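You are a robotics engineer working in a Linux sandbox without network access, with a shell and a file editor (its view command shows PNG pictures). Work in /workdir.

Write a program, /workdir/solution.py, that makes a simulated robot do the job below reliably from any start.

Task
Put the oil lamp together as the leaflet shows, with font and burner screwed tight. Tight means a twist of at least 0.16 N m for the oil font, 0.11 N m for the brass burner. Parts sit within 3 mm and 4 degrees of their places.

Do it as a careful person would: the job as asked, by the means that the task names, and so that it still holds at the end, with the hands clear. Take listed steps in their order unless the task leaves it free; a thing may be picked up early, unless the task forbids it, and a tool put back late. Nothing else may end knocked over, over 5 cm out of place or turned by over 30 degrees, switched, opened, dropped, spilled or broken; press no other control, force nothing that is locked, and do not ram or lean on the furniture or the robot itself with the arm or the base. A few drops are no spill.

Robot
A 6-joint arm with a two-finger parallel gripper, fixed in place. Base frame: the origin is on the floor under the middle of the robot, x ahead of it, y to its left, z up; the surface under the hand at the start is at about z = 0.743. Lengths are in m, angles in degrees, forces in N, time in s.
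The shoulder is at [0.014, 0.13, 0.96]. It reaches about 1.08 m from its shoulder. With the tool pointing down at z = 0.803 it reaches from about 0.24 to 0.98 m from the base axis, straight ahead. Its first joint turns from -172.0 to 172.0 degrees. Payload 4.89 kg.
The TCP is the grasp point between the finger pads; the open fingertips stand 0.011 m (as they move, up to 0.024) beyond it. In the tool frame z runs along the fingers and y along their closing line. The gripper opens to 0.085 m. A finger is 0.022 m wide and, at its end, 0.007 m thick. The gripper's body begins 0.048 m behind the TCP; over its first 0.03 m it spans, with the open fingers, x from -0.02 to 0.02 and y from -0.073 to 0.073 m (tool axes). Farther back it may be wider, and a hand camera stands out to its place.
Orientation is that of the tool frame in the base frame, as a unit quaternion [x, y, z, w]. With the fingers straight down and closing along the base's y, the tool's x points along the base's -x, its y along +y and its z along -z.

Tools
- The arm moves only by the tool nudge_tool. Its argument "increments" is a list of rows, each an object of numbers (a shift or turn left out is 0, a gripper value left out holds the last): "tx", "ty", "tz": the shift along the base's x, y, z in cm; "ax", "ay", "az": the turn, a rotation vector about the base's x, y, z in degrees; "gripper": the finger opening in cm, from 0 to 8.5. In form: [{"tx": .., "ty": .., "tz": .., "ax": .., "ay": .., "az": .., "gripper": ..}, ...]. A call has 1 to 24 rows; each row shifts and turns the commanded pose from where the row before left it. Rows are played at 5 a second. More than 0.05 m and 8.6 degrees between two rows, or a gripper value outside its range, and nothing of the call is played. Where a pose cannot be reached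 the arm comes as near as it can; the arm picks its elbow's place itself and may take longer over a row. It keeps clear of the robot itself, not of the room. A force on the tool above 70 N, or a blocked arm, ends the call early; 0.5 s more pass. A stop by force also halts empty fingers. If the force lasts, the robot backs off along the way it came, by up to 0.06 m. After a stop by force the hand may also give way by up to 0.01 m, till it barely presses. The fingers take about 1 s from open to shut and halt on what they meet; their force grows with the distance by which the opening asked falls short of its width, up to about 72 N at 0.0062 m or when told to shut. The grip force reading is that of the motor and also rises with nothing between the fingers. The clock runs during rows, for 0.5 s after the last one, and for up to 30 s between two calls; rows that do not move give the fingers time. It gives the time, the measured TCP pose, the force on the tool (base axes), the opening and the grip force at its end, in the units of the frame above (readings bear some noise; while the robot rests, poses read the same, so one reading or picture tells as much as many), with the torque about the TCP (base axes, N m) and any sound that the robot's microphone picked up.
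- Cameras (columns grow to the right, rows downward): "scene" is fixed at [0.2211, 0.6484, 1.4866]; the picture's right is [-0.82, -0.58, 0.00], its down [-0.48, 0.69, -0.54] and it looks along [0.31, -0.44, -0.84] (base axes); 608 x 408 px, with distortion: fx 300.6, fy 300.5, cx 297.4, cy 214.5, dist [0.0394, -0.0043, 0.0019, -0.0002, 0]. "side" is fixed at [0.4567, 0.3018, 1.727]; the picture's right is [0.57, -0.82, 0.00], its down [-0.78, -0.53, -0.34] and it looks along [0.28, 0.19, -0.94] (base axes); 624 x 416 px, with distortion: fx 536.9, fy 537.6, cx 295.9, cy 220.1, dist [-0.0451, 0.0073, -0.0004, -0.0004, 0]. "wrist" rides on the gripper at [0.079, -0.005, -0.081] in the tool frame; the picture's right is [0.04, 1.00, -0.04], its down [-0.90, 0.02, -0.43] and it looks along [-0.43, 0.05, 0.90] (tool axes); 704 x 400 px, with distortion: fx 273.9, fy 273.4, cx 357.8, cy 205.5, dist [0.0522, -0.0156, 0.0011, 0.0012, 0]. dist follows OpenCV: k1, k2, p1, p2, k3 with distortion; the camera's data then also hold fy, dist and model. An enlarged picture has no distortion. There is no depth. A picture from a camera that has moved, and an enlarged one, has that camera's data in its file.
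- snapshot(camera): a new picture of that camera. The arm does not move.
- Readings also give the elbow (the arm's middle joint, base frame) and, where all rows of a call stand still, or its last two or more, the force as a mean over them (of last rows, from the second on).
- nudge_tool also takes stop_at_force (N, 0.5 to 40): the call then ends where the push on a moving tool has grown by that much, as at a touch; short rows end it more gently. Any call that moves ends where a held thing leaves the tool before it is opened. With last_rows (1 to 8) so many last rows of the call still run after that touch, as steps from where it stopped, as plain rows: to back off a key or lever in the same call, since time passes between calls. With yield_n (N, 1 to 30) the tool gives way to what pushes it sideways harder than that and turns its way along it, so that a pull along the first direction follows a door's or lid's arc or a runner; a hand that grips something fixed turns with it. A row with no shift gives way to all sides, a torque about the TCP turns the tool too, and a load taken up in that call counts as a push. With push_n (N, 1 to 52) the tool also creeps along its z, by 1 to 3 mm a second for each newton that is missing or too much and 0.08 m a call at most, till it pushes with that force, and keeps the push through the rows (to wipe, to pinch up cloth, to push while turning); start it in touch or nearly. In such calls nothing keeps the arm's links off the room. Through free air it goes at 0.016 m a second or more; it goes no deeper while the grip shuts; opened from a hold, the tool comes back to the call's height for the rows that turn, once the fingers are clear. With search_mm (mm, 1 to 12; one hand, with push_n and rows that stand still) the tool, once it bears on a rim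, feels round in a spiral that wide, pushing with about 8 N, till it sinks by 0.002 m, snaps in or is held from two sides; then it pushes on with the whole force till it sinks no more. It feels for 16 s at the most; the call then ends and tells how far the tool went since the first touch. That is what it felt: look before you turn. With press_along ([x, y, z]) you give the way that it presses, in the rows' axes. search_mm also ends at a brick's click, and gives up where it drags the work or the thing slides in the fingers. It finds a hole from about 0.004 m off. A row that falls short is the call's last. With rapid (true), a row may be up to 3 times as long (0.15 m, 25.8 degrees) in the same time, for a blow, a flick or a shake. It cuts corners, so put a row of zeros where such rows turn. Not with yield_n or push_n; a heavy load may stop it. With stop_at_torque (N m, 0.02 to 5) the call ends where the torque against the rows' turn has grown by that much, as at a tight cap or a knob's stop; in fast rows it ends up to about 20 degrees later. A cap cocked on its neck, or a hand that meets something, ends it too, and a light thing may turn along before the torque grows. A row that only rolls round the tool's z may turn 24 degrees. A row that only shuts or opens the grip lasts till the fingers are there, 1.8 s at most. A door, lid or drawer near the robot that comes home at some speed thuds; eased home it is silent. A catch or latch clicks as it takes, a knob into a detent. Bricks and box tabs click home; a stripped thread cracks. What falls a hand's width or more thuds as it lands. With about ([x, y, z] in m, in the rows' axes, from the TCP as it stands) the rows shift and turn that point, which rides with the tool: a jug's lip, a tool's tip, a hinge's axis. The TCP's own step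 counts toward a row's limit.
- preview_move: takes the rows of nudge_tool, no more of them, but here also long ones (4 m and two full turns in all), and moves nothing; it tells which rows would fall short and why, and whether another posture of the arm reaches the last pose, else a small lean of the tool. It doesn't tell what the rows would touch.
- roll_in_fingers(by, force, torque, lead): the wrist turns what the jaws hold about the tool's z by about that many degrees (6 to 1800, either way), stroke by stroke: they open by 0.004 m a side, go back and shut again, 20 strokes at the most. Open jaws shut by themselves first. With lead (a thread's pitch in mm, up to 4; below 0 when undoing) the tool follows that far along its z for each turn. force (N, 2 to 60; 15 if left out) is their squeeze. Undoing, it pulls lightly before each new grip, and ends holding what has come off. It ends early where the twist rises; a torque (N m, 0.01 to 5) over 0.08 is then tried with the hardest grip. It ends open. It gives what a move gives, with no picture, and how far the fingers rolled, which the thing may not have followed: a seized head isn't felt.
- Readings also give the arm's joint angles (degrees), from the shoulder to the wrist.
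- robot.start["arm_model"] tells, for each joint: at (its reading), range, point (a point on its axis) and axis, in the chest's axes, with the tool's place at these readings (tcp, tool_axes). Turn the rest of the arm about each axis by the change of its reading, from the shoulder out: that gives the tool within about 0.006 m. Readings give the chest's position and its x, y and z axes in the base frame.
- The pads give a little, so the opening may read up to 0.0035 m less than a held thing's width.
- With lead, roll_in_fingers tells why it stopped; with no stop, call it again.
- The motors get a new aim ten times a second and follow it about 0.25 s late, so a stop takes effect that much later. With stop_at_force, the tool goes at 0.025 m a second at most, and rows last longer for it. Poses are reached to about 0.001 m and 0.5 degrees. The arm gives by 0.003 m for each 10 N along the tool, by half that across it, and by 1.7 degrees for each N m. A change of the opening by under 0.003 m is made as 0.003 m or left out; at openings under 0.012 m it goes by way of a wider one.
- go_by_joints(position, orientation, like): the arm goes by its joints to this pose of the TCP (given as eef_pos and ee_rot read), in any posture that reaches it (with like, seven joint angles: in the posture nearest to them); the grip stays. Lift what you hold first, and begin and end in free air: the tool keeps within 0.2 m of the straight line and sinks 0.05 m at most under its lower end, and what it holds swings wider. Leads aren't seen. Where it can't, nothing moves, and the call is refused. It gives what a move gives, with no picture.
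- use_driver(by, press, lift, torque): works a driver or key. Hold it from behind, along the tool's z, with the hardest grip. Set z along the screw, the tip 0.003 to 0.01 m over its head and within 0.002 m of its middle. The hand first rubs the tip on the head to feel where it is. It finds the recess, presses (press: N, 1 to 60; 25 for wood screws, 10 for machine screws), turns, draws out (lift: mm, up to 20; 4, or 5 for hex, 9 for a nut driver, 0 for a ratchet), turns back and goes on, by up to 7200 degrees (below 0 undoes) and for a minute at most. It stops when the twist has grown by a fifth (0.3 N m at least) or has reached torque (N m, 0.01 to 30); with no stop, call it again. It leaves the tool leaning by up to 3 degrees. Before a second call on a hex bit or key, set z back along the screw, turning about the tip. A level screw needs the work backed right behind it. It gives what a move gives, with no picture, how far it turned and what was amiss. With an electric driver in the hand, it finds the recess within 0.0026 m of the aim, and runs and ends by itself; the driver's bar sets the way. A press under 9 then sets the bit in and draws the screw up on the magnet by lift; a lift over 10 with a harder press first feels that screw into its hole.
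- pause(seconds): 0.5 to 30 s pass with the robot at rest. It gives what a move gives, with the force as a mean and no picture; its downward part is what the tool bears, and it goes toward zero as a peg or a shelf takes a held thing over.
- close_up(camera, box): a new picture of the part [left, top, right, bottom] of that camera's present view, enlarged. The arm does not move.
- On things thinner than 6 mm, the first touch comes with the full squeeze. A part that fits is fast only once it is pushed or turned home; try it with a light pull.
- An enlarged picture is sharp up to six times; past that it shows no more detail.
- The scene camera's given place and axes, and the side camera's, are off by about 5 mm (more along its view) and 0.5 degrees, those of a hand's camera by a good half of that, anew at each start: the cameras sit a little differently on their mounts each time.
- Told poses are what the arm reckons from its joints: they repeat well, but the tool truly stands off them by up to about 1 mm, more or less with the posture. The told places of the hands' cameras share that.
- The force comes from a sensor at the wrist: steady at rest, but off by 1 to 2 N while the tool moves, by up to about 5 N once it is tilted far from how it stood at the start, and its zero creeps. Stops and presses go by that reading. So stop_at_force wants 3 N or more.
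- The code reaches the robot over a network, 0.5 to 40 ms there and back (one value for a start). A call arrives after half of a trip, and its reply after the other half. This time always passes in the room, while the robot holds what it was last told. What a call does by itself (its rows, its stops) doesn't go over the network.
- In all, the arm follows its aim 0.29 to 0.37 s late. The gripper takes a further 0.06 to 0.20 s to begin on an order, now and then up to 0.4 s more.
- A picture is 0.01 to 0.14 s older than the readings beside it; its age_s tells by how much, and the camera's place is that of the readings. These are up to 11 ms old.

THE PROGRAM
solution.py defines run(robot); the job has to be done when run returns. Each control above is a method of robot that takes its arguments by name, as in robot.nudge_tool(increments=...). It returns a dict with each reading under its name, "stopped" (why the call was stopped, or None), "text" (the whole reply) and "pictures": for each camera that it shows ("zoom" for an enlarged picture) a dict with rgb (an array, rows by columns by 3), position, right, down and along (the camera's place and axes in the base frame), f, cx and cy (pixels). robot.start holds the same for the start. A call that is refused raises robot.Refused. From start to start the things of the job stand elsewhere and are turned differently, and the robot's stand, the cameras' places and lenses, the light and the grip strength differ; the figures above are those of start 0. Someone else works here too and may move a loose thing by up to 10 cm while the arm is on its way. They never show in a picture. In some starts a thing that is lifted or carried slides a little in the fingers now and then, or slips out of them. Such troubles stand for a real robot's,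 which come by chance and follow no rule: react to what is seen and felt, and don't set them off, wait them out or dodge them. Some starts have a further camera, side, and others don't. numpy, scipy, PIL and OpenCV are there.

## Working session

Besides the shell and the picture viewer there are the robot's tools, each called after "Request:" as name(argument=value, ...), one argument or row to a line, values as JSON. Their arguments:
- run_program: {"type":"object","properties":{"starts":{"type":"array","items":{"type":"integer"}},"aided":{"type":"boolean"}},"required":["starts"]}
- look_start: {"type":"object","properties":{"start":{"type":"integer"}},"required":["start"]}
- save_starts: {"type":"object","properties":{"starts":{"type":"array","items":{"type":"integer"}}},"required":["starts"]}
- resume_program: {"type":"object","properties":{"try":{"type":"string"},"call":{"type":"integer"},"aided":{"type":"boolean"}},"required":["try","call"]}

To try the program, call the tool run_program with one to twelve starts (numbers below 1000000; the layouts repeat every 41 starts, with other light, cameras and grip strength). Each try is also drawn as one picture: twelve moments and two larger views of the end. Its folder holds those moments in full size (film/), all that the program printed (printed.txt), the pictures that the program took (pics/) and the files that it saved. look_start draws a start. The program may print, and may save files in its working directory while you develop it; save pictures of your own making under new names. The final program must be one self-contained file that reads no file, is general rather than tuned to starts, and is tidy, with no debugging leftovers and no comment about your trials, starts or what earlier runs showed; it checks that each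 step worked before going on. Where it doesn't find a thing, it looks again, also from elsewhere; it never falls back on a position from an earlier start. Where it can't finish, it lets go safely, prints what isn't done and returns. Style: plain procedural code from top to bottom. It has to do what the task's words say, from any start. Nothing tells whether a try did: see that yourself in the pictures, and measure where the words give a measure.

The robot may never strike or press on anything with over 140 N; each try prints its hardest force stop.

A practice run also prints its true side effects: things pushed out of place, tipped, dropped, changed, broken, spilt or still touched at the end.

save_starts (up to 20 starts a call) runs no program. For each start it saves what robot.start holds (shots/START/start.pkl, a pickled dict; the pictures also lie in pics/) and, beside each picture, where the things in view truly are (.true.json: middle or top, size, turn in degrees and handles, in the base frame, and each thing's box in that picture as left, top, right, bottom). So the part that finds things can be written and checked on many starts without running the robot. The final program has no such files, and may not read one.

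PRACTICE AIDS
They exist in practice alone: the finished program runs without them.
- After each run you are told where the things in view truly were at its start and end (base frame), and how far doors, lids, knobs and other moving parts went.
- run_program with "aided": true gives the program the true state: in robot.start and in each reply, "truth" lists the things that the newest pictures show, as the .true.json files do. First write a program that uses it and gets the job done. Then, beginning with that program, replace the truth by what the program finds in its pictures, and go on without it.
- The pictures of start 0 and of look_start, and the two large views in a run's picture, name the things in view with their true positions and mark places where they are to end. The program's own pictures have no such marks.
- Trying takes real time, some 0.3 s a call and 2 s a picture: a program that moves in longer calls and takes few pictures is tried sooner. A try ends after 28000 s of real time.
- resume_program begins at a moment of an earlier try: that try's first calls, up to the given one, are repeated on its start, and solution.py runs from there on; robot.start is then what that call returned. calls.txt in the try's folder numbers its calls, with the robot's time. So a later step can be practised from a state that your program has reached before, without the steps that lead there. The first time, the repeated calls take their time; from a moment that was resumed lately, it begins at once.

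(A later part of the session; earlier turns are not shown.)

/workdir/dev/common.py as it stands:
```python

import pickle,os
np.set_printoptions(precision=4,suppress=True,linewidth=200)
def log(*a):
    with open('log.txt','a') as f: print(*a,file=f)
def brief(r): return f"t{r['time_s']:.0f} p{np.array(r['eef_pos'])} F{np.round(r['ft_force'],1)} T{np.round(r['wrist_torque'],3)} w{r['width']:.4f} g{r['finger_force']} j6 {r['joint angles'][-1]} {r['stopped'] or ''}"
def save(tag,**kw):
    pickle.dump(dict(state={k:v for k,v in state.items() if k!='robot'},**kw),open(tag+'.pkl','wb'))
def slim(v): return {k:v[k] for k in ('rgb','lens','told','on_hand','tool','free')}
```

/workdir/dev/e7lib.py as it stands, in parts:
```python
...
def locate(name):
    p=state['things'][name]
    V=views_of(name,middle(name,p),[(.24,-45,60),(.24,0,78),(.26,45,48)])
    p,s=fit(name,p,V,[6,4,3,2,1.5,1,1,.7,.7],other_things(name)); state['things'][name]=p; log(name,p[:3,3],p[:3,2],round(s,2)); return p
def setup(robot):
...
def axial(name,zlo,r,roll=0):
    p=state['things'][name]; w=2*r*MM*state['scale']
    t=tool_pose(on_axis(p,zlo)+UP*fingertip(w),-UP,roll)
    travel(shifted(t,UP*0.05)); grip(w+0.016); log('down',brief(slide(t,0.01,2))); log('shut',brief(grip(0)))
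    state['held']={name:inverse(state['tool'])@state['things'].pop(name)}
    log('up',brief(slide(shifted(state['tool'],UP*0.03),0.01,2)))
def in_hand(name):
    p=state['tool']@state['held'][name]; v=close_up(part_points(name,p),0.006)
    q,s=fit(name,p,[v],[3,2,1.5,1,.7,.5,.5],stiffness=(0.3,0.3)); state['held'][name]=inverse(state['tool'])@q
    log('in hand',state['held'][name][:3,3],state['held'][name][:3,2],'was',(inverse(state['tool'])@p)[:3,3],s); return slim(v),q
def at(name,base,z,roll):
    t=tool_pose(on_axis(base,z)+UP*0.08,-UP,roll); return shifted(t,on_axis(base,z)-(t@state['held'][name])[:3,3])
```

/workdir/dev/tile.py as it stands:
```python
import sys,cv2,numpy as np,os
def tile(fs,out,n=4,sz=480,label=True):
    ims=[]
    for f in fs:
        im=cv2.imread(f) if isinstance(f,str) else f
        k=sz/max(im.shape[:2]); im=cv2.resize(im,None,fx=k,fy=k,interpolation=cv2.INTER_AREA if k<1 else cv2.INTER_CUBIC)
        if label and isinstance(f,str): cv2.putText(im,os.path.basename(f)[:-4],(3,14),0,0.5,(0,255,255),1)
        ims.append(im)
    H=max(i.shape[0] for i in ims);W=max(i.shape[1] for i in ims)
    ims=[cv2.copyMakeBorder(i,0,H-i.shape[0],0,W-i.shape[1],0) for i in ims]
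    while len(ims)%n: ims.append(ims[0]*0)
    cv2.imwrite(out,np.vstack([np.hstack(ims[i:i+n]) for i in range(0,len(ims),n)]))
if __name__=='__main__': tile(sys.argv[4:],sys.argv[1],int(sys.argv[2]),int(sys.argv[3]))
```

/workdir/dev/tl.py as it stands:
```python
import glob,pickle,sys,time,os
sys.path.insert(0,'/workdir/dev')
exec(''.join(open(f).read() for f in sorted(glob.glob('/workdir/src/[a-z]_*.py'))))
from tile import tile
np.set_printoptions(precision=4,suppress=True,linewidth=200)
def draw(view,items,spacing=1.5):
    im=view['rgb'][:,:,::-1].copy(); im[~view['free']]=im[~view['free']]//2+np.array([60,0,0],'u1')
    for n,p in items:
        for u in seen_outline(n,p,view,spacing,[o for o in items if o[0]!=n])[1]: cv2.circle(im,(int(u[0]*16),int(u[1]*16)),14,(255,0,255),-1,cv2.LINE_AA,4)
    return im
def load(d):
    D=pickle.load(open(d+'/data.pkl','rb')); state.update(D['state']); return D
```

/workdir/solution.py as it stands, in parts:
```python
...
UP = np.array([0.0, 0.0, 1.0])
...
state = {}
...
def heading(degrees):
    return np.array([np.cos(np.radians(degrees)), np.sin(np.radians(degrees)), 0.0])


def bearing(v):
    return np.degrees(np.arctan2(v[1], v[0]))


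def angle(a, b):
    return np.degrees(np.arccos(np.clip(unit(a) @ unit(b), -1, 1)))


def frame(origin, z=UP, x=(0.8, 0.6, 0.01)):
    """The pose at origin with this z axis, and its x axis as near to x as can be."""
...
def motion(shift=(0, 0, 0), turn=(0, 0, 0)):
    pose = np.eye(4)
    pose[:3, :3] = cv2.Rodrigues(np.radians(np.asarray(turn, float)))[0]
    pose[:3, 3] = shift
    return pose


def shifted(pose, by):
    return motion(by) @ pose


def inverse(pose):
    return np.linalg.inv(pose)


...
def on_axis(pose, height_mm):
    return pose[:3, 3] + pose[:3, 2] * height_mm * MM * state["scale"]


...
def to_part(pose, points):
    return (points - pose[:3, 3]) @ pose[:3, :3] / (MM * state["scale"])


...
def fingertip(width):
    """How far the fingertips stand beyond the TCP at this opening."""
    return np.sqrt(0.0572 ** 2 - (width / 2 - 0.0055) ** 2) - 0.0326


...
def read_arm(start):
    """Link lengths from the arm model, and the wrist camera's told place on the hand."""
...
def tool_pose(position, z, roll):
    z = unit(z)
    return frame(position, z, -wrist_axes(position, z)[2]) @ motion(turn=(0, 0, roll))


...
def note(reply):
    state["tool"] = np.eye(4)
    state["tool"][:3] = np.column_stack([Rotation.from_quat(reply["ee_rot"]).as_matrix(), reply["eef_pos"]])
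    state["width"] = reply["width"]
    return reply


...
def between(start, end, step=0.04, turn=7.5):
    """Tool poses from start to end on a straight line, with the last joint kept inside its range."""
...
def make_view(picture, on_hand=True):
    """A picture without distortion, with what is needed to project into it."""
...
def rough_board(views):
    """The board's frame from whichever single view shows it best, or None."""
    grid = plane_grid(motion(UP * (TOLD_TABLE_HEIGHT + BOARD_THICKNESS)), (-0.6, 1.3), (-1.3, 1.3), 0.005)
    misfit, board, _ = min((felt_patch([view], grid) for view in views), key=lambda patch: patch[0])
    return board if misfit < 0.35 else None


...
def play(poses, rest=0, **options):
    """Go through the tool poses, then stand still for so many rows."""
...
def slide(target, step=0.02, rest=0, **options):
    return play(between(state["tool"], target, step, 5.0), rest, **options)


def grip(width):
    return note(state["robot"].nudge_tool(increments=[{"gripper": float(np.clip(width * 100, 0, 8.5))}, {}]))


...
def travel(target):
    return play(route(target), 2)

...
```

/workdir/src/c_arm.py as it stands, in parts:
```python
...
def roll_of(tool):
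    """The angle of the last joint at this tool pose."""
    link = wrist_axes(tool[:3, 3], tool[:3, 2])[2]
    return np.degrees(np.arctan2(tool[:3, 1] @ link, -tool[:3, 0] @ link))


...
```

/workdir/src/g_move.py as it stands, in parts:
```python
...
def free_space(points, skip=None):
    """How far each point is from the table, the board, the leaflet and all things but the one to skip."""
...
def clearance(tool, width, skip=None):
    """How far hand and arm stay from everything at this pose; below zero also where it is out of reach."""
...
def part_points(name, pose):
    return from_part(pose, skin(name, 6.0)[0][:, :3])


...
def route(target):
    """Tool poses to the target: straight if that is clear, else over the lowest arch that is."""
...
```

```bash
cd /workdir && cat runs/013*/log.txt | cut -c1-190; tail -1 runs/013*/calls.txt; ls runs/013*/pics | tail -32 | grep png | tr '\n' ' '
```

```text
dome [0.6513 0.5337 0.7535] [0.0025 0.0002 1.    ] 0.81
4 t218 p[0.6509 0.5334 0.7805] F[-0.2  0.3 -0.2] T[-0.03 -0.04  0.01] w0.0328 g80.8 j6 -0.2 
8 t222 p[0.6513 0.5337 0.7858] F[0.  1.3 0.1] T[-0.2  -0.01  0.  ] w0.0328 g80.3 j6 0.3 
10 t226 p[0.6513 0.5338 0.7867] F[ 0.1  1.1 -0.5] T[-0.13  0.01 -0.01] w0.0328 g81.7 j6 -0.4 
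12 t231 p[0.6514 0.5338 0.7891] F[-0.1  0.7 -0.8] T[-0.11 -0.01  0.  ] w0.0324 g80.7 j6 0.2 
14 t236 p[0.6513 0.5339 0.7909] F[ 0.1  0.8 -0.6] T[-0.11  0.02 -0.03] w0.0312 g80.6 j6 0.2 
down t243 p[0.6511 0.5334 0.7845] F[-0.3  1.4 -0.3] T[-0.19 -0.04  0.  ] w0.0484 g0.0 j6 -0.3 
shut t245 p[0.6511 0.5334 0.7847] F[-0.3  1.4 -0.1] T[-0.19 -0.05  0.01] w0.0328 g80.3 j6 -0.3 
up t247 p[0.6509 0.5334 0.8143] F[-0.6  0.7 -1.3] T[-0.1  -0.07 -0.03] w0.0328 g80.6 j6 -0.3 
in hand [-0.0011  0.      0.0314] [ 0.0047 -0.0029 -1.    ] was [-0.0004  0.0002  0.0312] 0.9087272748555407
in hand [-0.001   0.0003  0.0316] [ 0.0043 -0.0033 -1.    ] was [-0.0011  0.      0.0314] 0.9003809414811483
touch [-0.12  0.19 43.71] t257 p[0.5103 0.5449 0.9008] F[-0.3  0.6 -0.5] T[-0.09 -0.04  0.02] w0.0328 g81.5 j6 0.0 
in hand [-0.001   0.0003  0.0315] [ 0.0034 -0.004  -1.    ] was [-0.001   0.0003  0.0316] 0.89248250270255
t260 p[0.5101 0.5449 0.9017] F[-0.2  1.  -0.2] T[-0.13 -0.02  0.02] w0.0406 g0.1 j6 0.0 
dome [0.5106 0.5452 0.8726] [-0.0144 -0.0321  0.9994] 0.22
seat [-0.646  -0.1436 47.0625]
chimney [0.7448 0.5548 0.7534] [ 0.0013 -0.0001  1.    ] 0.44
down t284 p[0.7451 0.555  0.8737] F[-0.4  0.8 -0.4] T[-0.11 -0.07  0.01] w0.0523 g0.1 j6 0.1 
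shut t286 p[0.7451 0.555  0.8738] F[-0.5  0.7 -0.3] T[-0.1  -0.09  0.01] w0.0371 g81.1 j6 0.1 
up t287 p[0.7451 0.5549 0.9037] F[-0.9  0.8 -1.9] T[-0.1  -0.12 -0.01] w0.0371 g80.4 j6 0.1 
in hand [0.0006 0.0001 0.1203] [-0.003  -0.0018 -1.    ] was [0.0006 0.     0.1204] 0.5469542168951755
in hand [0.0003 0.0001 0.1199] [-0.0022 -0.0014 -1.    ] was [0.0006 0.0001 0.1203] 0.47990158083810486
touch [-0.07  1.16 39.42] t302 p[0.511  0.5463 0.9849] F[-0.4  0.6 -0.8] T[-0.09 -0.05  0.01] w0.0371 g80.7 j6 -0.1 
push [-0.4   1.43 30.27] t303 p[0.5108 0.5464 0.9758] F[-0.6  0.9 -0.8] T[-0.13 -0.04  0.02] w0.0371 g80.3 j6 -0.1  chest axes: [[1.0, 0.0, 0.0], [0.0, 1.0, 0.0], [0.0, 0.0, 1.0]]
push [-0.19  1.44 30.07] t305 p[0.5109 0.546  0.9756] F[-1.6  0.2  7.5] T[-0.08  0.01  0.02] w0.0371 g80.3 j6 -0.2  chest axes: [[1.0, 0.0, 0.0002], [0.0, 1.0, 0.0002], [-0.0002, -0.0002, 1.
push [ 0.06  1.41 30.17] t307 p[0.5112 0.5459 0.9757] F[-2.3 -0.5 13.5] T[-0.04  0.11  0.02] w0.0371 g80.5 j6 -0.3  chest axes: [[1.0, 0.0, 0.0003], [0.0, 1.0, 0.0003], [-0.0003, -0.0003, 1.
t308 p[0.5112 0.5462 0.9758] F[-1.1  0.7  5.7] T[0.02 0.06 0.01] w0.0371 g81.0 j6 -0.2 
[ 0.1   1.19 30.27] t310 p[0.5112 0.546  0.9758] F[-0.1  0.7 -0.3] T[-0.12 -0.02  0.  ] w0.0554 g0.1 j6 -0.3 
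chimney [0.5089 0.5447 0.8751] [-0.0161 -0.0252  0.9996] 0.11
seat [-2.3308  0.467  49.584 ]
shade [0.482  0.7241 0.7534] [0.0007 0.0009 1.    ] 0.61
183 329.6 s close_up
169_zoom.png 173_zoom.png 178_zoom.png 180_zoom.png 182_zoom.png 185_zoom.png 187_zoom.png 189_zoom.png 196_zoom.png 198_zoom.png 210_zoom.png 212_zoom.png 214_zoom.png 217_zoom.png 219_zoom.png 221_zoom.png 
```

View /workdir/runs/013_start1/film.png

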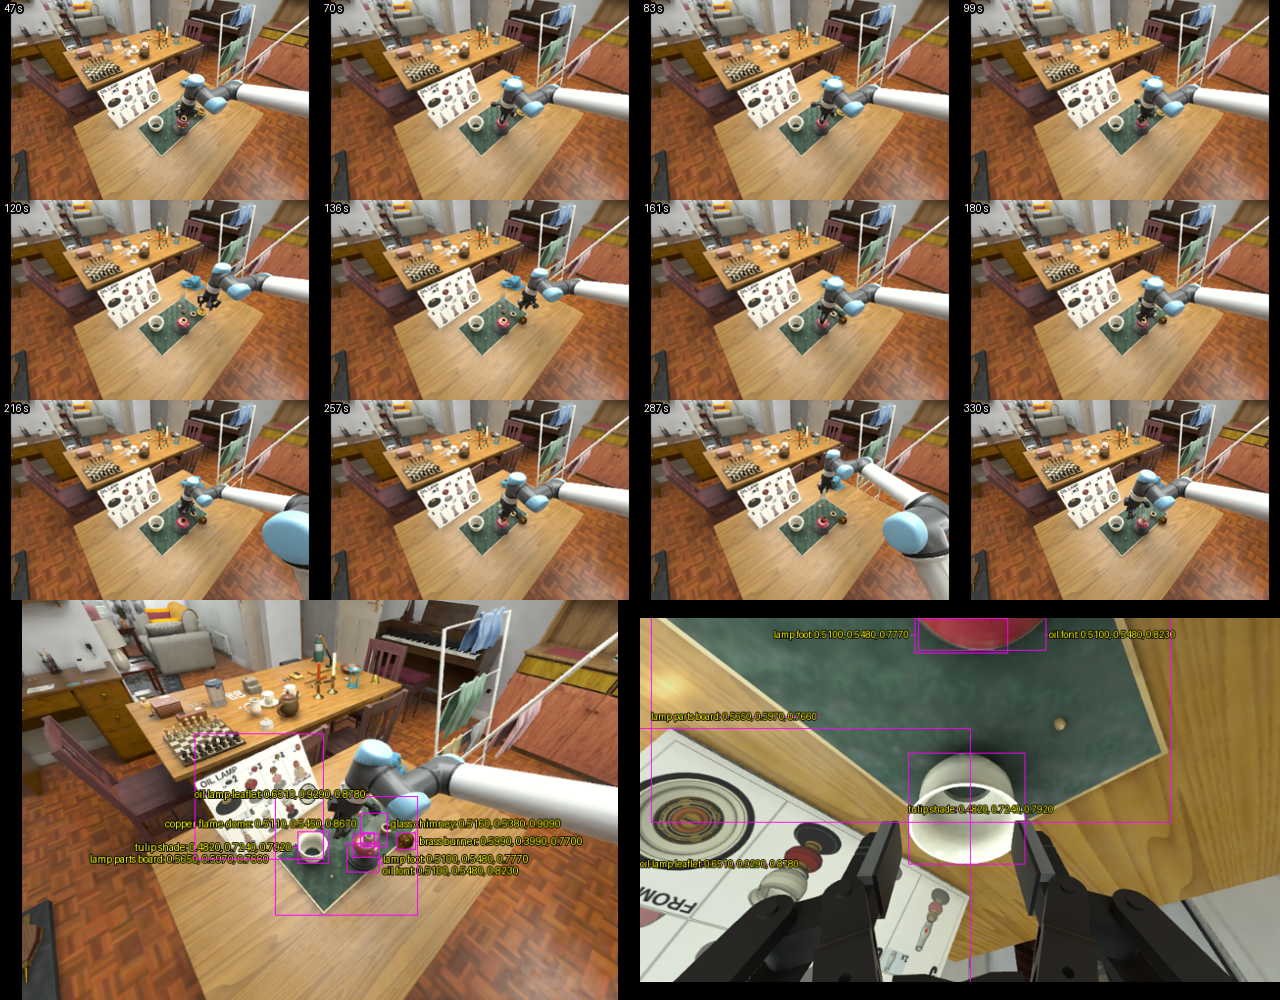

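```bash
cd /workdir && diff <(head -104 runs/012_start1/calls.txt) <(head -104 runs/013_start1/calls.txt) | head -20; ls runs/013_start1/pics | grep png | tr '\n' ' '
```

```text
71,72c71,72
< 71 136.1 s nudge_tool
< 72 136.1 s close_up
---
> 71 136.0 s nudge_tool
> 72 136.0 s close_up
74,104c74,104
< 74 143.7 s nudge_tool
< 75 143.7 s close_up
< 76 145.1 s nudge_tool
< 77 147.6 s nudge_tool
< 78 150.8 s nudge_tool
< 79 156.2 s nudge_tool
< 80 157.9 s nudge_tool
< 81 161.6 s nudge_tool
< 82 163.3 s nudge_tool
< 83 168.8 s nudge_tool
< 84 170.3 s nudge_tool
< 85 174.1 s nudge_tool
< 86 175.7 s nudge_tool
133_zoom.png 136_zoom.png 138_zoom.png 140_zoom.png 167_zoom.png 169_zoom.png 173_zoom.png 178_zoom.png 180_zoom.png 182_zoom.png 185_zoom.png 187_zoom.png 189_zoom.png 196_zoom.png 198_zoom.png 210_zoom.png 212_zoom.png 214_zoom.png 217_zoom.png 219_zoom.png 221_zoom.png 
```

```bash
cd /workdir && cat > dev/e10.py <<'EOF'
def exact(t):
    for k in range(3):
        slide(t,0.02,2)
        if np.linalg.norm(state['tool'][:3,3]-t[:3,3])<0.0003: break
def screw(name,base,seat,zlo,w,push=10):
    robot=state['robot']
    for k in range(7):
        z=seat+max(0,4-k*1.0)
        t=tool_pose(on_axis(base,z+zlo)+UP*fingertip(w),-UP,-160); play(between(state['tool'],t,0.02,8),2); grip(0)
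        r=note(robot.nudge_tool(increments=[{'az':-10}]*24,push_n=4,stop_at_torque=0.1)); log('turn',brief(r))
        if r['stopped']: break
        grip(w+0.012)
    for k in range(3):
        r=note(robot.nudge_tool(increments=[{'az':-1}]*24,push_n=push,stop_at_torque=0.25)); log('tight',brief(r))
        if r['stopped'] or abs(r['wrist_torque'][2])>0.25: break
    for p in (10,25,40):
        r=note(robot.nudge_tool(increments=[{}]*4+[{'az':-1}]*3+[{}]*2,push_n=p)); log('more',brief(r),[l for l in r['text'].split('\n') if 'sound' in l or 'heard' in l])
    grip(w+0.016); slide(shifted(state['tool'],UP*0.05))
    state['things'][name]=frame(on_axis(base,seat)); p=locate(name); log('seat',to_part(base,p[:3,3]))
def run(robot):
    setup(robot); I=[]
    def H(n,B): return to_part(B,(state['tool']@state['held'][n])[:3,3]).round(2)
    def drop(n,w):
        state['things'][n]=state['tool']@state['held'].pop(n); log('open',brief(grip(w))); slide(shifted(state['tool'],UP*0.04))
    locate('font'); axial('font',56,18.9); B=frame(state['things']['foot'][:3,3])
    travel(at('font',B,60,0)); I.append(in_hand('font')); exact(at('font',B,54,0))
    r=slide(at('font',B,30,0),0.001,0,stop_at_force=5); log('touch',H('font',B),brief(r)); drop('font',0.055); log('set',to_part(B,locate('font')[:3,3]))
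    screw('font',B,37.1,57,0.038); B=frame(state['things']['font'][:3,3])
    locate('burner'); axial('burner',51,26.3); travel(at('burner',B,80,0)); I.append(in_hand('burner')); exact(at('burner',B,72,0)); slide(at('burner',B,52,0),0.003,2,stop_at_force=5)
    r=slide(at('burner',B,30,0),0.001,0,stop_at_force=5); log('touch',H('burner',B),brief(r)); drop('burner',0.068); log('set',to_part(B,locate('burner')[:3,3]))
    screw('burner',B,36.2,52,0.0526); B=frame(state['things']['burner'][:3,3])
    locate('dome'); axial('dome',7,16.5); travel(at('dome',B,80,0)); I.append(in_hand('dome')); exact(at('dome',B,66,0))
    r=slide(at('dome',B,44,0),0.001,0,stop_at_force=4); log('touch',H('dome',B),brief(r)); I.append(in_hand('dome'))
    slide(shifted(state['tool'],UP*0.001),0.01,1); drop('dome',0.04); state['things']['dome']=frame(on_axis(B,48)); log('seat',to_part(B,locate('dome')[:3,3]))
    locate('chimney'); axial('chimney',98,18.1)
    travel(at('chimney',B,90,0)); I.append(in_hand('chimney')); exact(at('chimney',B,75,0))
    r=slide(at('chimney',B,40,0),0.001,0,stop_at_force=4); log('touch',H('chimney',B),brief(r))
    for f in (5,10,15):
        r=note(robot.nudge_tool(increments=[{}]*5,push_n=f)); log('push',H('chimney',B),brief(r),[l for l in r['text'].split('\n') if 'sound' in l or 'heard' in l])
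    note(robot.nudge_tool(increments=[{}]*5,push_n=1))
    log('pull',brief(slide(shifted(state['tool'],UP*0.002),0.01,2))); drop('chimney',0.055); log('seat',to_part(B,locate('chimney')[:3,3]))
    p=locate('shade'); b=bearing(p[:3,3]); out=heading(b+180); z=-(UP*np.cos(np.radians(25))+out*np.sin(np.radians(25)))
    tip=on_axis(p,60)+out*0.0405*state['scale']; t=tool_pose(tip-z*fingertip(0.004),z,90); t=frame(t[:3,3],z,np.cross(out,UP)*np.sign(np.cross(out,UP)@t[:3,0]))
    travel(shifted(t,-z*0.06)); grip(0.025); log(brief(slide(t,0.01,2))); log(brief(grip(0.012))); log(brief(grip(0)))
    state['held']={'shade':inverse(state['tool'])@state['things'].pop('shade')}
    log('up',brief(slide(shifted(state['tool'],UP*0.03),0.01,2))); I.append(in_hand('shade')); I.append(in_hand('shade'))
    def sh(z):
        p=state['tool']@state['held']['shade']; return frame(on_axis(B,z),UP,p[:3,0])@inverse(state['held']['shade'])
    travel(sh(190)); I.append(in_hand('shade')); exact(sh(180)); save('s4',I=I)
    r=slide(sh(70),0.004,0,stop_at_force=4); log('touch',H('shade',B),brief(r))
    r=slide(sh(40),0.001,0,stop_at_force=4); log('touch',H('shade',B),brief(r)); I.append(in_hand('shade'))
    state['things']['shade']=state['tool']@state['held'].pop('shade'); log('open',brief(grip(0.012))); log(brief(slide(state['tool']@motion((0,0,-0.06)),0.005,stop_at_force=6)))
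    log('seat',to_part(B,locate('shade')[:3,3])); save('s4',I=I)
EOF
cat src/[a-g]_*.py dev/common.py dev/e7lib.py dev/e10.py > solution.py
```

```text
(no output)
```

Request:
run_program(
  starts=[1],
  aided=true,
)

```text
start 1: the program ran to its end; ended at 432 s after 215 calls; force stops 0; side effects: none; picture: runs/014_start1/film.png
truly, at the start (base frame, m): lamp foot middle [0.506, 0.551, 0.777], turned 156.0 degrees; copper flame dome middle [0.65, 0.536, 0.765], turned 13.0 degrees; glass chimney middle [0.744, 0.557, 0.816], turned -51.0 degrees; tulip shade middle [0.481, 0.727, 0.792], turned 50.0 degrees; oil font middle [0.357, 0.698, 0.787], turned -120.0 degrees; brass burner middle [0.646, 0.407, 0.785], turned -73.0 degrees
truly, at the end (base frame, m): lamp foot middle [0.51, 0.555, 0.777], turned 138.0 degrees; copper flame dome middle [0.509, 0.555, 0.883], turned 27.0 degrees; glass chimney middle [0.539, 0.333, 0.769], turned -162.0 degrees; tulip shade middle [0.509, 0.554, 0.909], turned 50.0 degrees; oil font middle [0.51, 0.555, 0.823], turned 10.0 degrees; brass burner middle [0.512, 0.555, 0.857], turned 103.0 degrees; lamp parts board middle [0.564, 0.599, 0.766], turned -40.0 degrees
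```

```bash
cd /workdir && cat runs/014*/log.txt | cut -c1-150; tail -1 runs/014*/calls.txt
```

```text
foot [0.5059 0.5506 0.7531] [0.001 0.001 1.   ] 0.5347160688251464 0.9953397184461522 [ 0.0004  0.0003  0.0018 -0.1055 -0.1838 -0.1832]
font [0.3572 0.6976 0.7536] [ 0.0018 -0.0016  1.    ] 0.71
down t38 p[0.357  0.6979 0.8332] F[-0.4  0.4  0.3] T[-0.08 -0.05  0.02] w0.0542 g0.0 j6 -0.1 
shut t40 p[0.3571 0.6978 0.8332] F[-0.5  0.3  0.3] T[-0.03 -0.01  0.01] w0.0378 g80.6 j6 -0.1 
up t42 p[0.3571 0.6973 0.8628] F[-0.9  0.2 -2.9] T[-0.02 -0.15 -0.02] w0.0378 g80.3 j6 -0.1 
in hand [-0.0003 -0.0005  0.0795] [ 0.0052  0.0035 -1.    ] was [-0.0001 -0.0005  0.0796] 0.6346554333845188
touch [-0.25  0.25 40.75] t53 p[0.5056 0.5507 0.8732] F[ 0.5  0.2 -3. ] T[0.01 0.02 0.01] w0.0378 g80.3 j6 -0.1 stopped in row 17: the force on the to
open t54 p[0.5056 0.5508 0.8732] F[-0.1  0.   0.1] T[ 0.   -0.01  0.01] w0.0550 g0.0 j6 0.0 
font [0.5053 0.5507 0.7936] [0.0032 0.0006 1.    ] 0.69
set [-0.4628  0.4488 40.6402]
turn t75 p[0.5052 0.5514 0.8724] F[-2.5 -0.7  4.7] T[-0.11  0.07  0.02] w0.0374 g76.9 j6 79.7 
turn t92 p[0.5059 0.5511 0.8698] F[-0.9  0.8  3.1] T[-0.08  0.    0.02] w0.0374 g80.3 j6 80.1 
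turn t109 p[0.5062 0.5507 0.8704] F[-1.   0.3  4.9] T[-0.31  0.03  0.  ] w0.0374 g80.9 j6 80.1 
turn t125 p[0.5068 0.5512 0.8675] F[1.8 0.4 0.4] T[-0.09 -0.06 -0.13] w0.0374 g81.2 j6 34.6 stopped in row 21: the torque grew by the amount asked; th
tight t128 p[0.5067 0.5513 0.8674] F[0.5 0.7 0.7] T[-0.13  0.04 -0.03] w0.0374 g80.8 j6 40.9 stopped in row 9: the torque grew by the amount asked; th
more t131 p[0.5069 0.5516 0.8674] F[-0.8 -0.2 10.5] T[-0.17  0.06  0.55] w0.0374 g81.1 j6 42.8  []
more t133 p[0.5074 0.5526 0.8674] F[-0.5  0.6 24.2] T[-0.28  0.23  0.85] w0.0374 g81.0 j6 45.3  []
more t136 p[0.5081 0.5525 0.8671] F[-3.  -0.8 39.7] T[-0.45  0.19  1.22] w0.0374 g80.7 j6 47.6  []
font [0.5082 0.5524 0.7899] [ 0.005  -0.0007  1.    ] 0.69
seat [ 2.8636 -0.0105 36.9826]
burner [0.6481 0.4079 0.7536] [0.0058 0.0035 1.    ] 0.58
down t162 p[0.6479 0.4079 0.825 ] F[ 0.1  0.6 -0.1] T[-0.09  0.03  0.01] w0.0686 g0.0 j6 -0.2 
shut t164 p[0.648  0.4079 0.8252] F[-0.2  0.4  0.1] T[-0.06  0.    0.  ] w0.0523 g76.6 j6 0.0 
up t166 p[0.6483 0.4083 0.8552] F[-0.7  0.5 -2.2] T[-0.07 -0.11 -0.02] w0.0523 g76.9 j6 0.0 
in hand [-0.0001  0.0003  0.0722] [-0.018  -0.0079 -0.9998] was [0.     0.0001 0.0716] 0.4772464255656876
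touch [-0.25  0.81 39.81] t180 p[0.5078 0.5525 0.9018] F[-0.1  0.1 -2.7] T[-0.04 -0.06  0.01] w0.0519 g76.2 j6 0.1 stopped in row 14: the force on the
open t182 p[0.5078 0.5525 0.9018] F[-0.4  0.2  0. ] T[-0.03 -0.04  0.01] w0.0679 g0.1 j6 0.1 
burner [0.5081 0.5526 0.8298] [0.0011 0.0033 1.    ] 0.64
set [ 0.0589  0.3298 40.0904]
turn t202 p[0.5082 0.5525 0.9007] F[-0.3 -0.1  4.2] T[-0.11  0.    0.02] w0.0511 g76.7 j6 79.6 
turn t219 p[0.5091 0.5523 0.898 ] F[-1.6  1.1  3.7] T[-0.17  0.06  0.01] w0.0515 g74.9 j6 80.0 
turn t236 p[0.5085 0.5528 0.8973] F[-0.3  0.1  4. ] T[-0.1  -0.02  0.01] w0.0515 g76.7 j6 80.3 
turn t252 p[0.5085 0.5528 0.8975] F[ 0.3  0.4 -0.3] T[-0.06  0.02 -0.09] w0.0511 g74.9 j6 24.7 stopped in row 20: the torque grew by the amount asked;
tight t256 p[0.5086 0.5529 0.8975] F[0.1 1.3 1. ] T[-0.11 -0.02 -0.11] w0.0511 g74.6 j6 35.6 stopped in row 14: the torque grew by the amount asked; t
more t258 p[0.5087 0.5532 0.8974] F[-1.2  0.3 10.3] T[-0.25  0.02  0.57] w0.0511 g74.9 j6 37.2  []
more t261 p[0.5091 0.5541 0.8974] F[-2.1  1.3 23.2] T[-0.25 -0.23  0.83] w0.0511 g74.2 j6 39.7  []
more t263 p[0.5101 0.5545 0.8974] F[-4.2 -0.7 41. ] T[-0.41  0.01  1.17] w0.0511 g74.4 j6 42.1  []
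burner [0.5092 0.5546 0.8259] [ 0.006  -0.0013  1.    ] 0.64
seat [ 2.167   1.2571 36.1596]
dome [0.6504 0.536  0.7536] [0.0019 0.0006 1.    ] 0.88
down t290 p[0.6505 0.536  0.7838] F[-0.9  1.   0.2] T[-0.12 -0.11  0.01] w0.0491 g0.0 j6 -0.2 
shut t291 p[0.6505 0.536  0.784 ] F[-0.6  1.3  0.1] T[-0.19 -0.09  0.01] w0.0328 g80.8 j6 0.2 
up t293 p[0.6502 0.5361 0.814 ] F[-0.4  1.2 -0.6] T[-0.15 -0.06  0.  ] w0.0328 g80.7 j6 0.2 
in hand [0.0001 0.0001 0.0305] [ 0.0019  0.0068 -1.    ] was [ 0.0002 -0.0002  0.0304] 0.8900824719884273
touch [-0.36 -0.02 54.14] t304 p[0.5091 0.5546 0.9103] F[0.2 1.2 0.9] T[-0.14  0.02  0.02] w0.0328 g80.5 j6 0.0 stopped in row 16: the force on the to
in hand [-0.0002  0.      0.0305] [ 0.0019  0.0052 -1.    ] was [0.0001 0.0001 0.0305] 0.8760005001125936
open t306 p[0.5091 0.5545 0.9114] F[-0.2  0.8 -0.4] T[-0.12 -0.03  0.02] w0.0406 g0.0 j6 0.0 
dome [0.5095 0.5545 0.8709] [-0.0004 -0.0026  1.    ] 0.86
seat [ 0.1766 -0.3599 45.2341]
chimney [0.7439 0.5567 0.7535] [ 0.0013 -0.0002  1.    ] 0.45
down t331 p[0.7442 0.5569 0.874 ] F[-0.6  0.4 -0.3] T[-0.07 -0.07 -0.01] w0.0523 g0.0 j6 0.3 
shut t333 p[0.7441 0.5567 0.8739] F[-0.8  0.7 -0.5] T[-0.09 -0.11  0.  ] w0.0371 g80.6 j6 0.3 
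up t335 p[0.7444 0.5569 0.904 ] F[-0.7  1.2 -1.9] T[-0.16 -0.09  0.  ] w0.0371 g81.4 j6 0.3 
in hand [-0.0007  0.0004  0.1198] [ 0.0052 -0.0022 -1.    ] was [-0.0007  0.0006  0.1203] 0.5232279319681847
touch [ 0.46  0.28 48.7 ] t350 p[0.5088 0.5545 0.9942] F[0.  0.9 0.7] T[-0.15  0.01  0.01] w0.0363 g81.2 j6 0.3 stopped in row 6: the force on the too
push [ 0.37  0.37 48.7 ] t352 p[0.5089 0.5546 0.9942] F[0.  0.9 4.4] T[-0.18  0.05  0.01] w0.0363 g80.9 j6 0.3  []
push [ 0.51  0.39 48.6 ] t353 p[0.509  0.5547 0.9941] F[-0.3  1.1  8.5] T[-0.26  0.08  0.01] w0.0363 g80.7 j6 0.3  []
push [ 0.42  0.48 48.6 ] t355 p[0.5091 0.5548 0.9941] F[-0.3  1.4 14.1] T[-0.36  0.18  0.01] w0.0363 g80.5 j6 0.3  []
pull t358 p[0.5087 0.5546 0.9963] F[-0.4  1.2 -1.5] T[-0.16 -0.06  0.  ] w0.0363 g80.1 j6 0.3 
open t359 p[0.5087 0.5546 0.9963] F[-0.4  1.1 -0.5] T[-0.15 -0.06  0.01] w0.0554 g0.1 j6 0.3 
chimney [0.5094 0.5549 0.8707] [0.0016 0.0012 1.    ] 0.47
seat [ 0.3182  0.0772 44.955 ]
shade [0.4812 0.7266 0.7539] [0.0022 0.0018 1.    ] 0.67
t391 p[0.4532 0.684  0.8353] F[-1.   1.   1.4] T[-0.18 -0.08 -0.1 ] w0.0254 g0.1 j6 83.7 
t392 p[0.4532 0.684  0.8353] F[-1.   1.   1.2] T[-0.18 -0.08 -0.1 ] w0.0125 g0.0 j6 83.7 
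t394 p[0.4532 0.684  0.8352] F[-1.2  1.2  1.2] T[-0.23 -0.05 -0.1 ] w0.0035 g76.0 j6 83.7 
up t396 p[0.4531 0.684  0.8656] F[-0.1  1.1  0.6] T[-0.26  0.08 -0.07] w0.0035 g76.1 j6 83.7 
in hand [0.0001 0.0123 0.0956] [-0.0079  0.4148 -0.9099] was [0.0005 0.0123 0.0952] 0.7061587947716108
in hand [0.0001 0.0123 0.0956] [-0.0075  0.4149 -0.9098] was [0.0001 0.0123 0.0956] 0.7718059717648693
in hand [0.0004 0.0125 0.0955] [-0.0086  0.4156 -0.9095] was [0.0001 0.0123 0.0956] 0.6999935950338652
touch [-0.22  0.36 70.81] t412 p[0.4802 0.5122 0.9779] F[-1.3  0.5  0.9] T[-0.19 -0.07 -0.09] w0.0035 g76.2 j6 71.1 
touch [-0.31 -0.57 45.34] t419 p[0.4805 0.512  0.9528] F[-0.7  0.7  2.4] T[-0.09 -0.01 -0.08] w0.0035 g76.3 j6 71.1 stopped in row 5: the force on the
in hand [0.0001 0.0127 0.0959] [-0.0099  0.4137 -0.9103] was [0.0004 0.0125 0.0955] 0.6237565004979024
open t420 p[0.4804 0.512  0.9528] F[-0.7  0.6  1.6] T[-0.13 -0.03 -0.08] w0.0121 g0.0 j6 71.1 
t424 p[0.4661 0.4917 1.0068] F[-0.8  0.8  0.8] T[-0.11 -0.07 -0.1 ] w0.0121 g0.1 j6 70.3 
shade [0.5093 0.5541 0.871 ] [0.0012 0.0006 1.    ] 0.57
seat [-0.1791 -0.4909 45.3141]
215 432.1 s close_up
```

View /workdir/runs/014_start1/film.png

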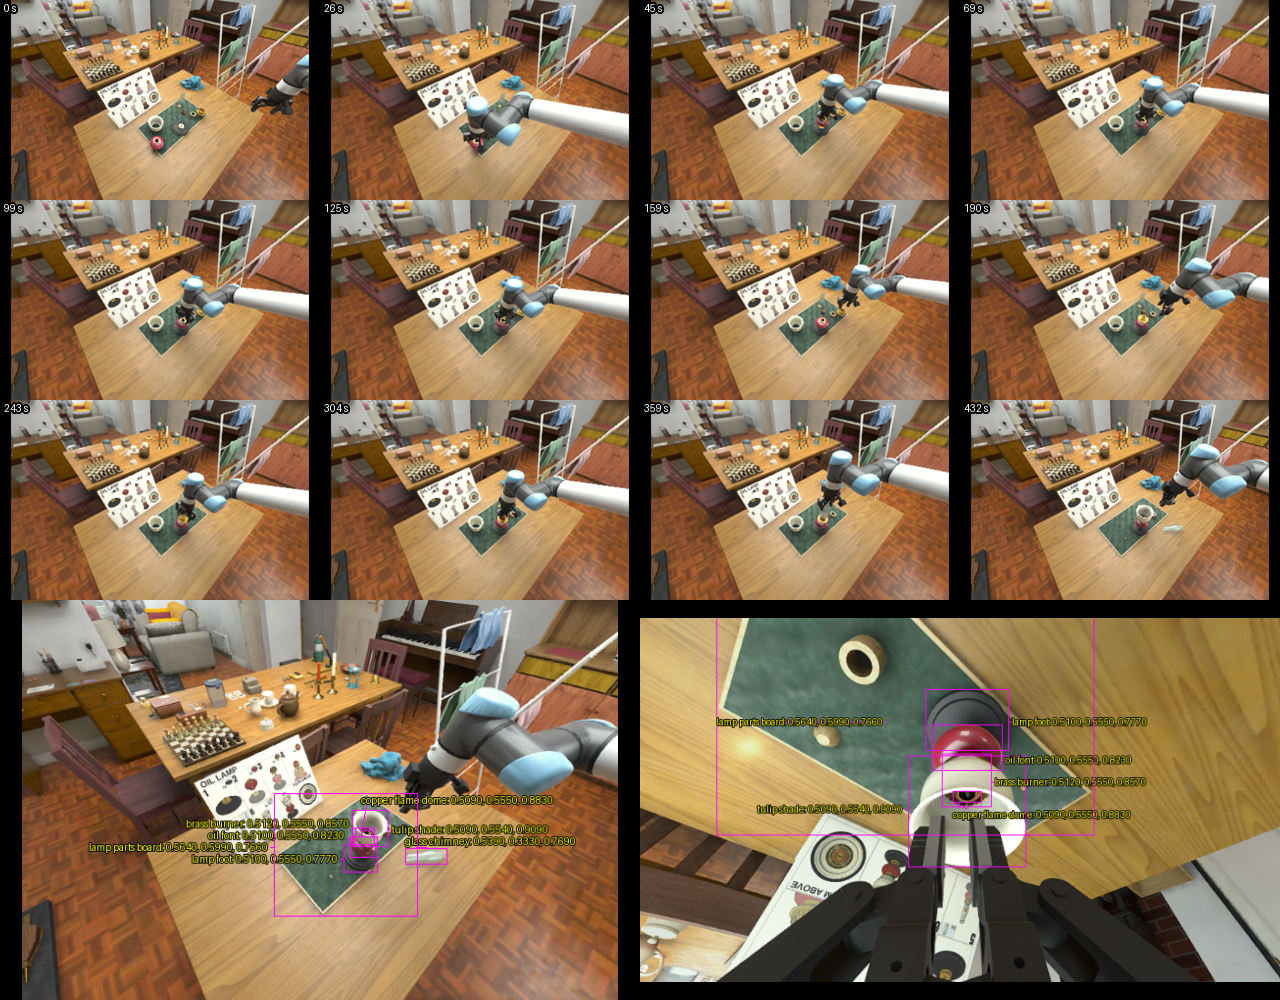

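```bash
cd /workdir && python3 dev/tile.py /tmp/a.png 5 380 $(ls runs/014_start1/pics/*zoom.png | tail -15)
```

```text
(no output)
```

View /tmp/a.png

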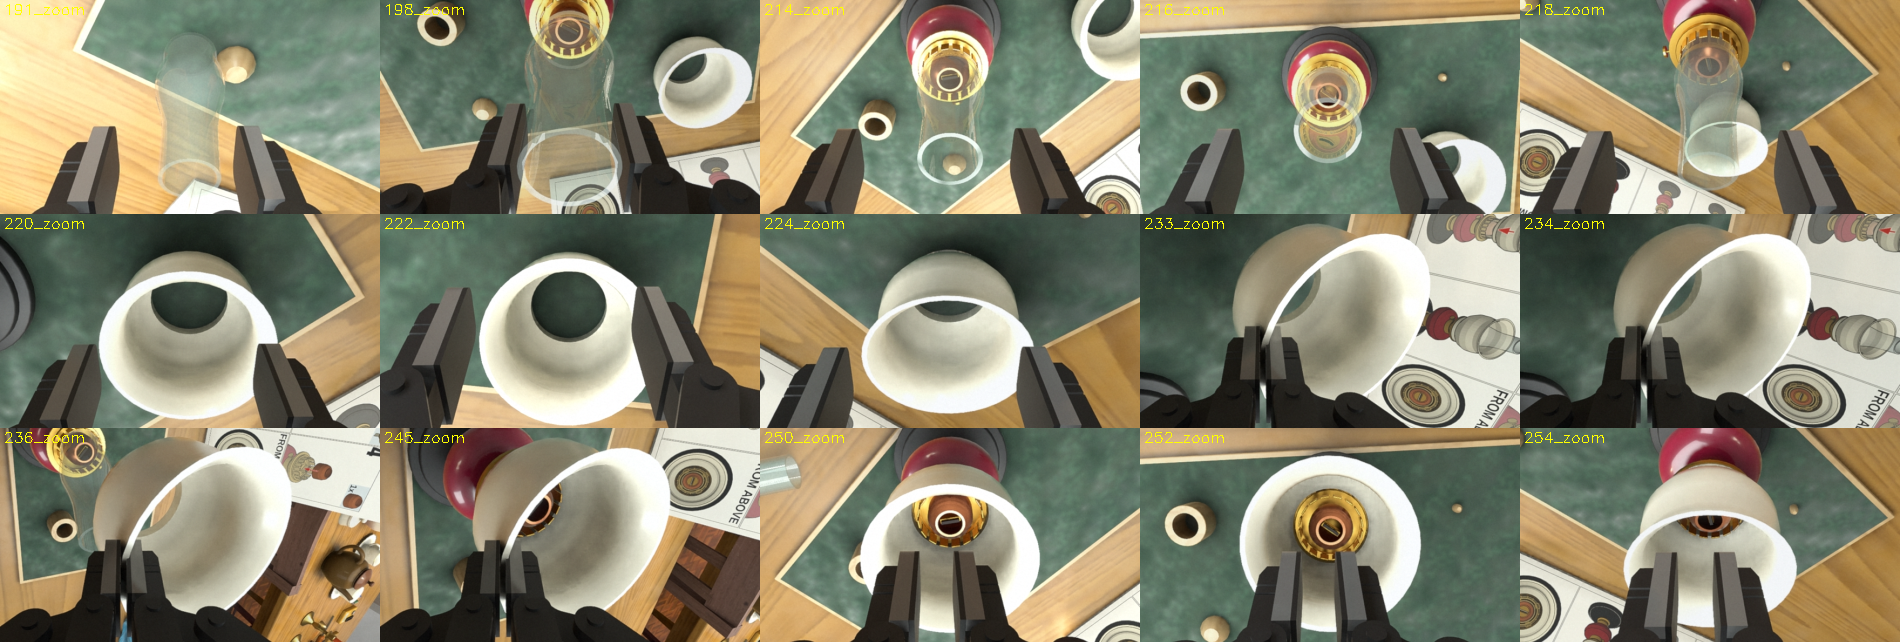

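```bash
cd /workdir && cat > /tmp/r.py <<'EOF'
exec(open('/workdir/dev/tl.py').read())
D=pickle.load(open('runs/014_start1/s4.pkl','rb')); state.update(D['state']); I=D['I']
v,q=I[-3]; state['tool']=v['tool']; state['held']={'shade':inverse(v['tool'])@q}; state['things'].pop('shade'); state['width']=.0035
t0=time.time(); R=route(I[-2][0]['tool']); print(time.time()-t0)
for t in R: print(to_part(state['things']['chimney'],(t@state['held']['shade'])[:3,3]).round(), round(clearance(t,.0035),4), free_space(part_points('shade',t@state['held']['shade'])).min().round(4), round(roll_of(t)))
EOF
python3 /tmp/r.py; tail -24 runs/014_start1/calls.txt | head -8
```

```text
0.24271726608276367
[106. 139. -63.] 0.0413 0.0537 84
[106. 139. -39.] 0.0426 0.0777 84
[106. 139. -15.] 0.0428 0.0922 84
[106. 139.   9.] 0.0483 0.1005 84
[106. 139.  34.] 0.0645 0.1044 84
[106. 139.  58.] 0.0885 0.1059 84
[106. 139.  82.] 0.0966 0.1094 84
[106. 139. 106.] 0.1153 0.1115 84
[106. 139. 130.] 0.1282 0.1163 84
[106. 139. 154.] 0.1433 0.1226 84
[ 91. 119. 154.] 0.1323 0.101 82
[ 75.  99. 154.] 0.1196 0.0794 80
[ 60.  80. 154.] 0.1011 0.0566 78
[ 45.  60. 154.] 0.0883 0.0376 77
[ 30.  40. 154.] 0.0853 0.0281 75
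[ 15.  20. 154.] 0.0863 0.0279 73
[  0.   0. 154.] 0.0924 0.0299 71
[  0.   0. 145.] 0.0831 0.0209 71
192 390.6 s nudge_tool
193 392.1 s nudge_tool
194 394.0 s nudge_tool
195 395.9 s nudge_tool
196 395.9 s close_up
197 396.0 s close_up
198 400.9 s nudge_tool
199 400.9 s close_up
```

```bash
cd /workdir && cat >> /tmp/r.py <<'EOF'
v=I[-2][0]; cv2.imwrite('/tmp/a.png',np.hstack([v['rgb'][:,:,::-1],draw(v,[('chimney',state['things']['chimney']),('burner',state['things']['burner'])])]))
EOF
python3 /tmp/r.py >/dev/null
```

```text
(no output)
```

View /tmp/a.png

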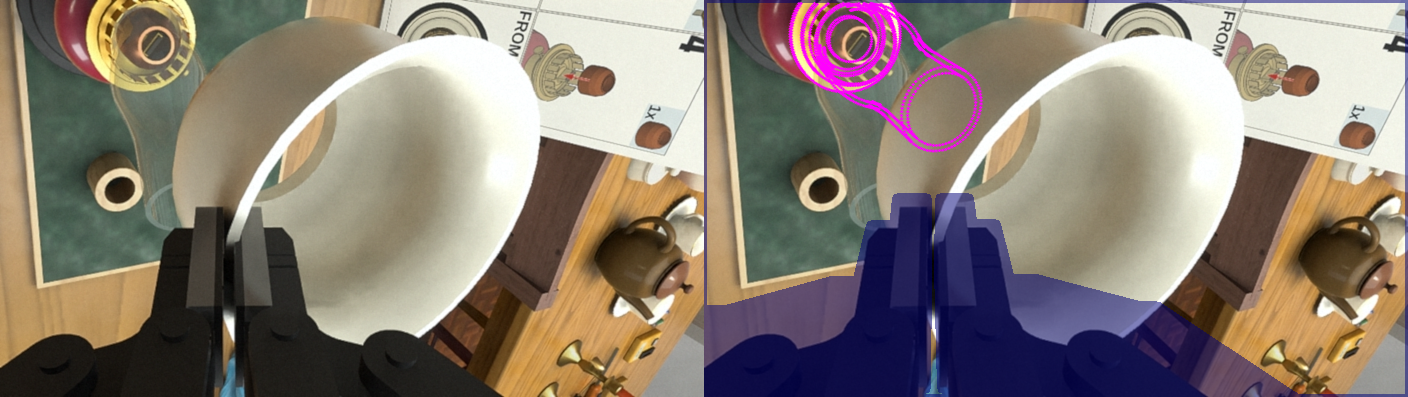

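```bash
cd /workdir && ls -l --time-style=full-iso runs/010_start*/data.pkl | awk '{print $7}' | cut -c1-8 | tr '\n' ' '; ls -l --time-style=full-iso runs/014_start1/{solution.py,log.txt,pics/000_scene.png} dev/e10.py | awk '{print $7,$9}'
cat > /tmp/r.py <<'EOF'
exec(open('/workdir/dev/tl.py').read())
for s in list(range(48))+[82,83,84,85,123,124]:
    st=pickle.load(open(f'shots/{s}/start.pkl','rb')); state.update(scale=1,mount_error=np.zeros(6),calibrated=False); read_arm(st)
    R={c:rough_board([make_view(st['pictures'][c],c=='wrist')]) for c in ('side','scene','wrist')}
    ref=R['side']
    print(s,*[f"{c[:2]}:"+('-' if R[c] is None else 'ok' if ref is None else f"{np.linalg.norm(R[c][:3,3]-ref[:3,3])*1000:.0f}/{angle(R[c][:3,0],ref[:3,0]):.0f}") for c in R if c!='side' or ref is None],end=' | ')
EOF
python3 /tmp/r.py
```

```text
09:50:40 09:50:07 09:49:42 09:50:40 09:49:38 09:50:15 09:49:49 09:50:31 09:50:19 09:49:50 09:50:12 09:50:43 10:22:46.804952234 dev/e10.py
10:31:09.025520052 runs/014_start1/log.txt
00:00:00.000000000 runs/014_start1/pics/000_scene.png
10:23:03.940856470 runs/014_start1/solution.py
0 sc:17/0 wr:11/0 | 1 sc:18/0 wr:- | 2 sc:721/39 wr:33/23 | 3 sc:3/0 wr:2/0 | 4 sc:6/0 wr:41/0 | 5 sc:1/0 wr:- | 6 sc:- wr:- | 7 sc:9/0 wr:- | 8 sc:5/0 wr:12/0 | 9 sc:21/1 wr:13/0 | 10 sc:16/0 wr:- | 11 sc:15/1 wr:13/0 | 12 sc:7/0 wr:- | 13 sc:14/0 wr:- | 14 sc:5/0 wr:- | 15 sc:7/1 wr:12/0 | 16 sc:10/0 wr:39/0 | 17 sc:9/0 wr:- | 18 sc:52/1 wr:- | 19 sc:15/1 wr:36/36 | 20 sc:2/0 wr:- | 21 sc:8/0 wr:46/0 | 22 sc:1/1 wr:- | 23 sc:7/0 wr:3/0 | 24 sc:5/0 wr:- | 25 sc:8/0 wr:- | 26 sc:10/0 wr:23/0 | 27 sc:18/0 wr:- | 28 sc:9/1 wr:- | 29 sc:11/1 wr:- | 30 sc:13/0 wr:- | 31 sc:15/0 wr:109/29 | 32 sc:13/1 wr:- | 33 sc:4/0 wr:- | 34 sc:10/0 wr:4/0 | 35 sc:5/1 wr:47/1 | 36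 sc:16/0 wr:26/0 | 37 sc:799/21 wr:- | 38 sc:8/0 wr:58/1 | 39 sc:9/0 wr:3/0 | 40 sc:11/1 wr:- | 41 sc:4/0 wr:- | 42 sc:12/1 wr:- | 43 sc:15/0 wr:75/1 | 44 sc:15/0 wr:10/0 | 45 sc:- wr:- | 46 sc:10/0 wr:- | 47 si:- sc:ok wr:ok | 82 sc:8/0 wr:62/0 | 83 sc:10/0 wr:61/0 | 84 sc:10/0 wr:7/1 | 85 sc:1/0 wr:- | 123 si:- sc:ok wr:ok | 124 sc:19/0 wr:- | 
```

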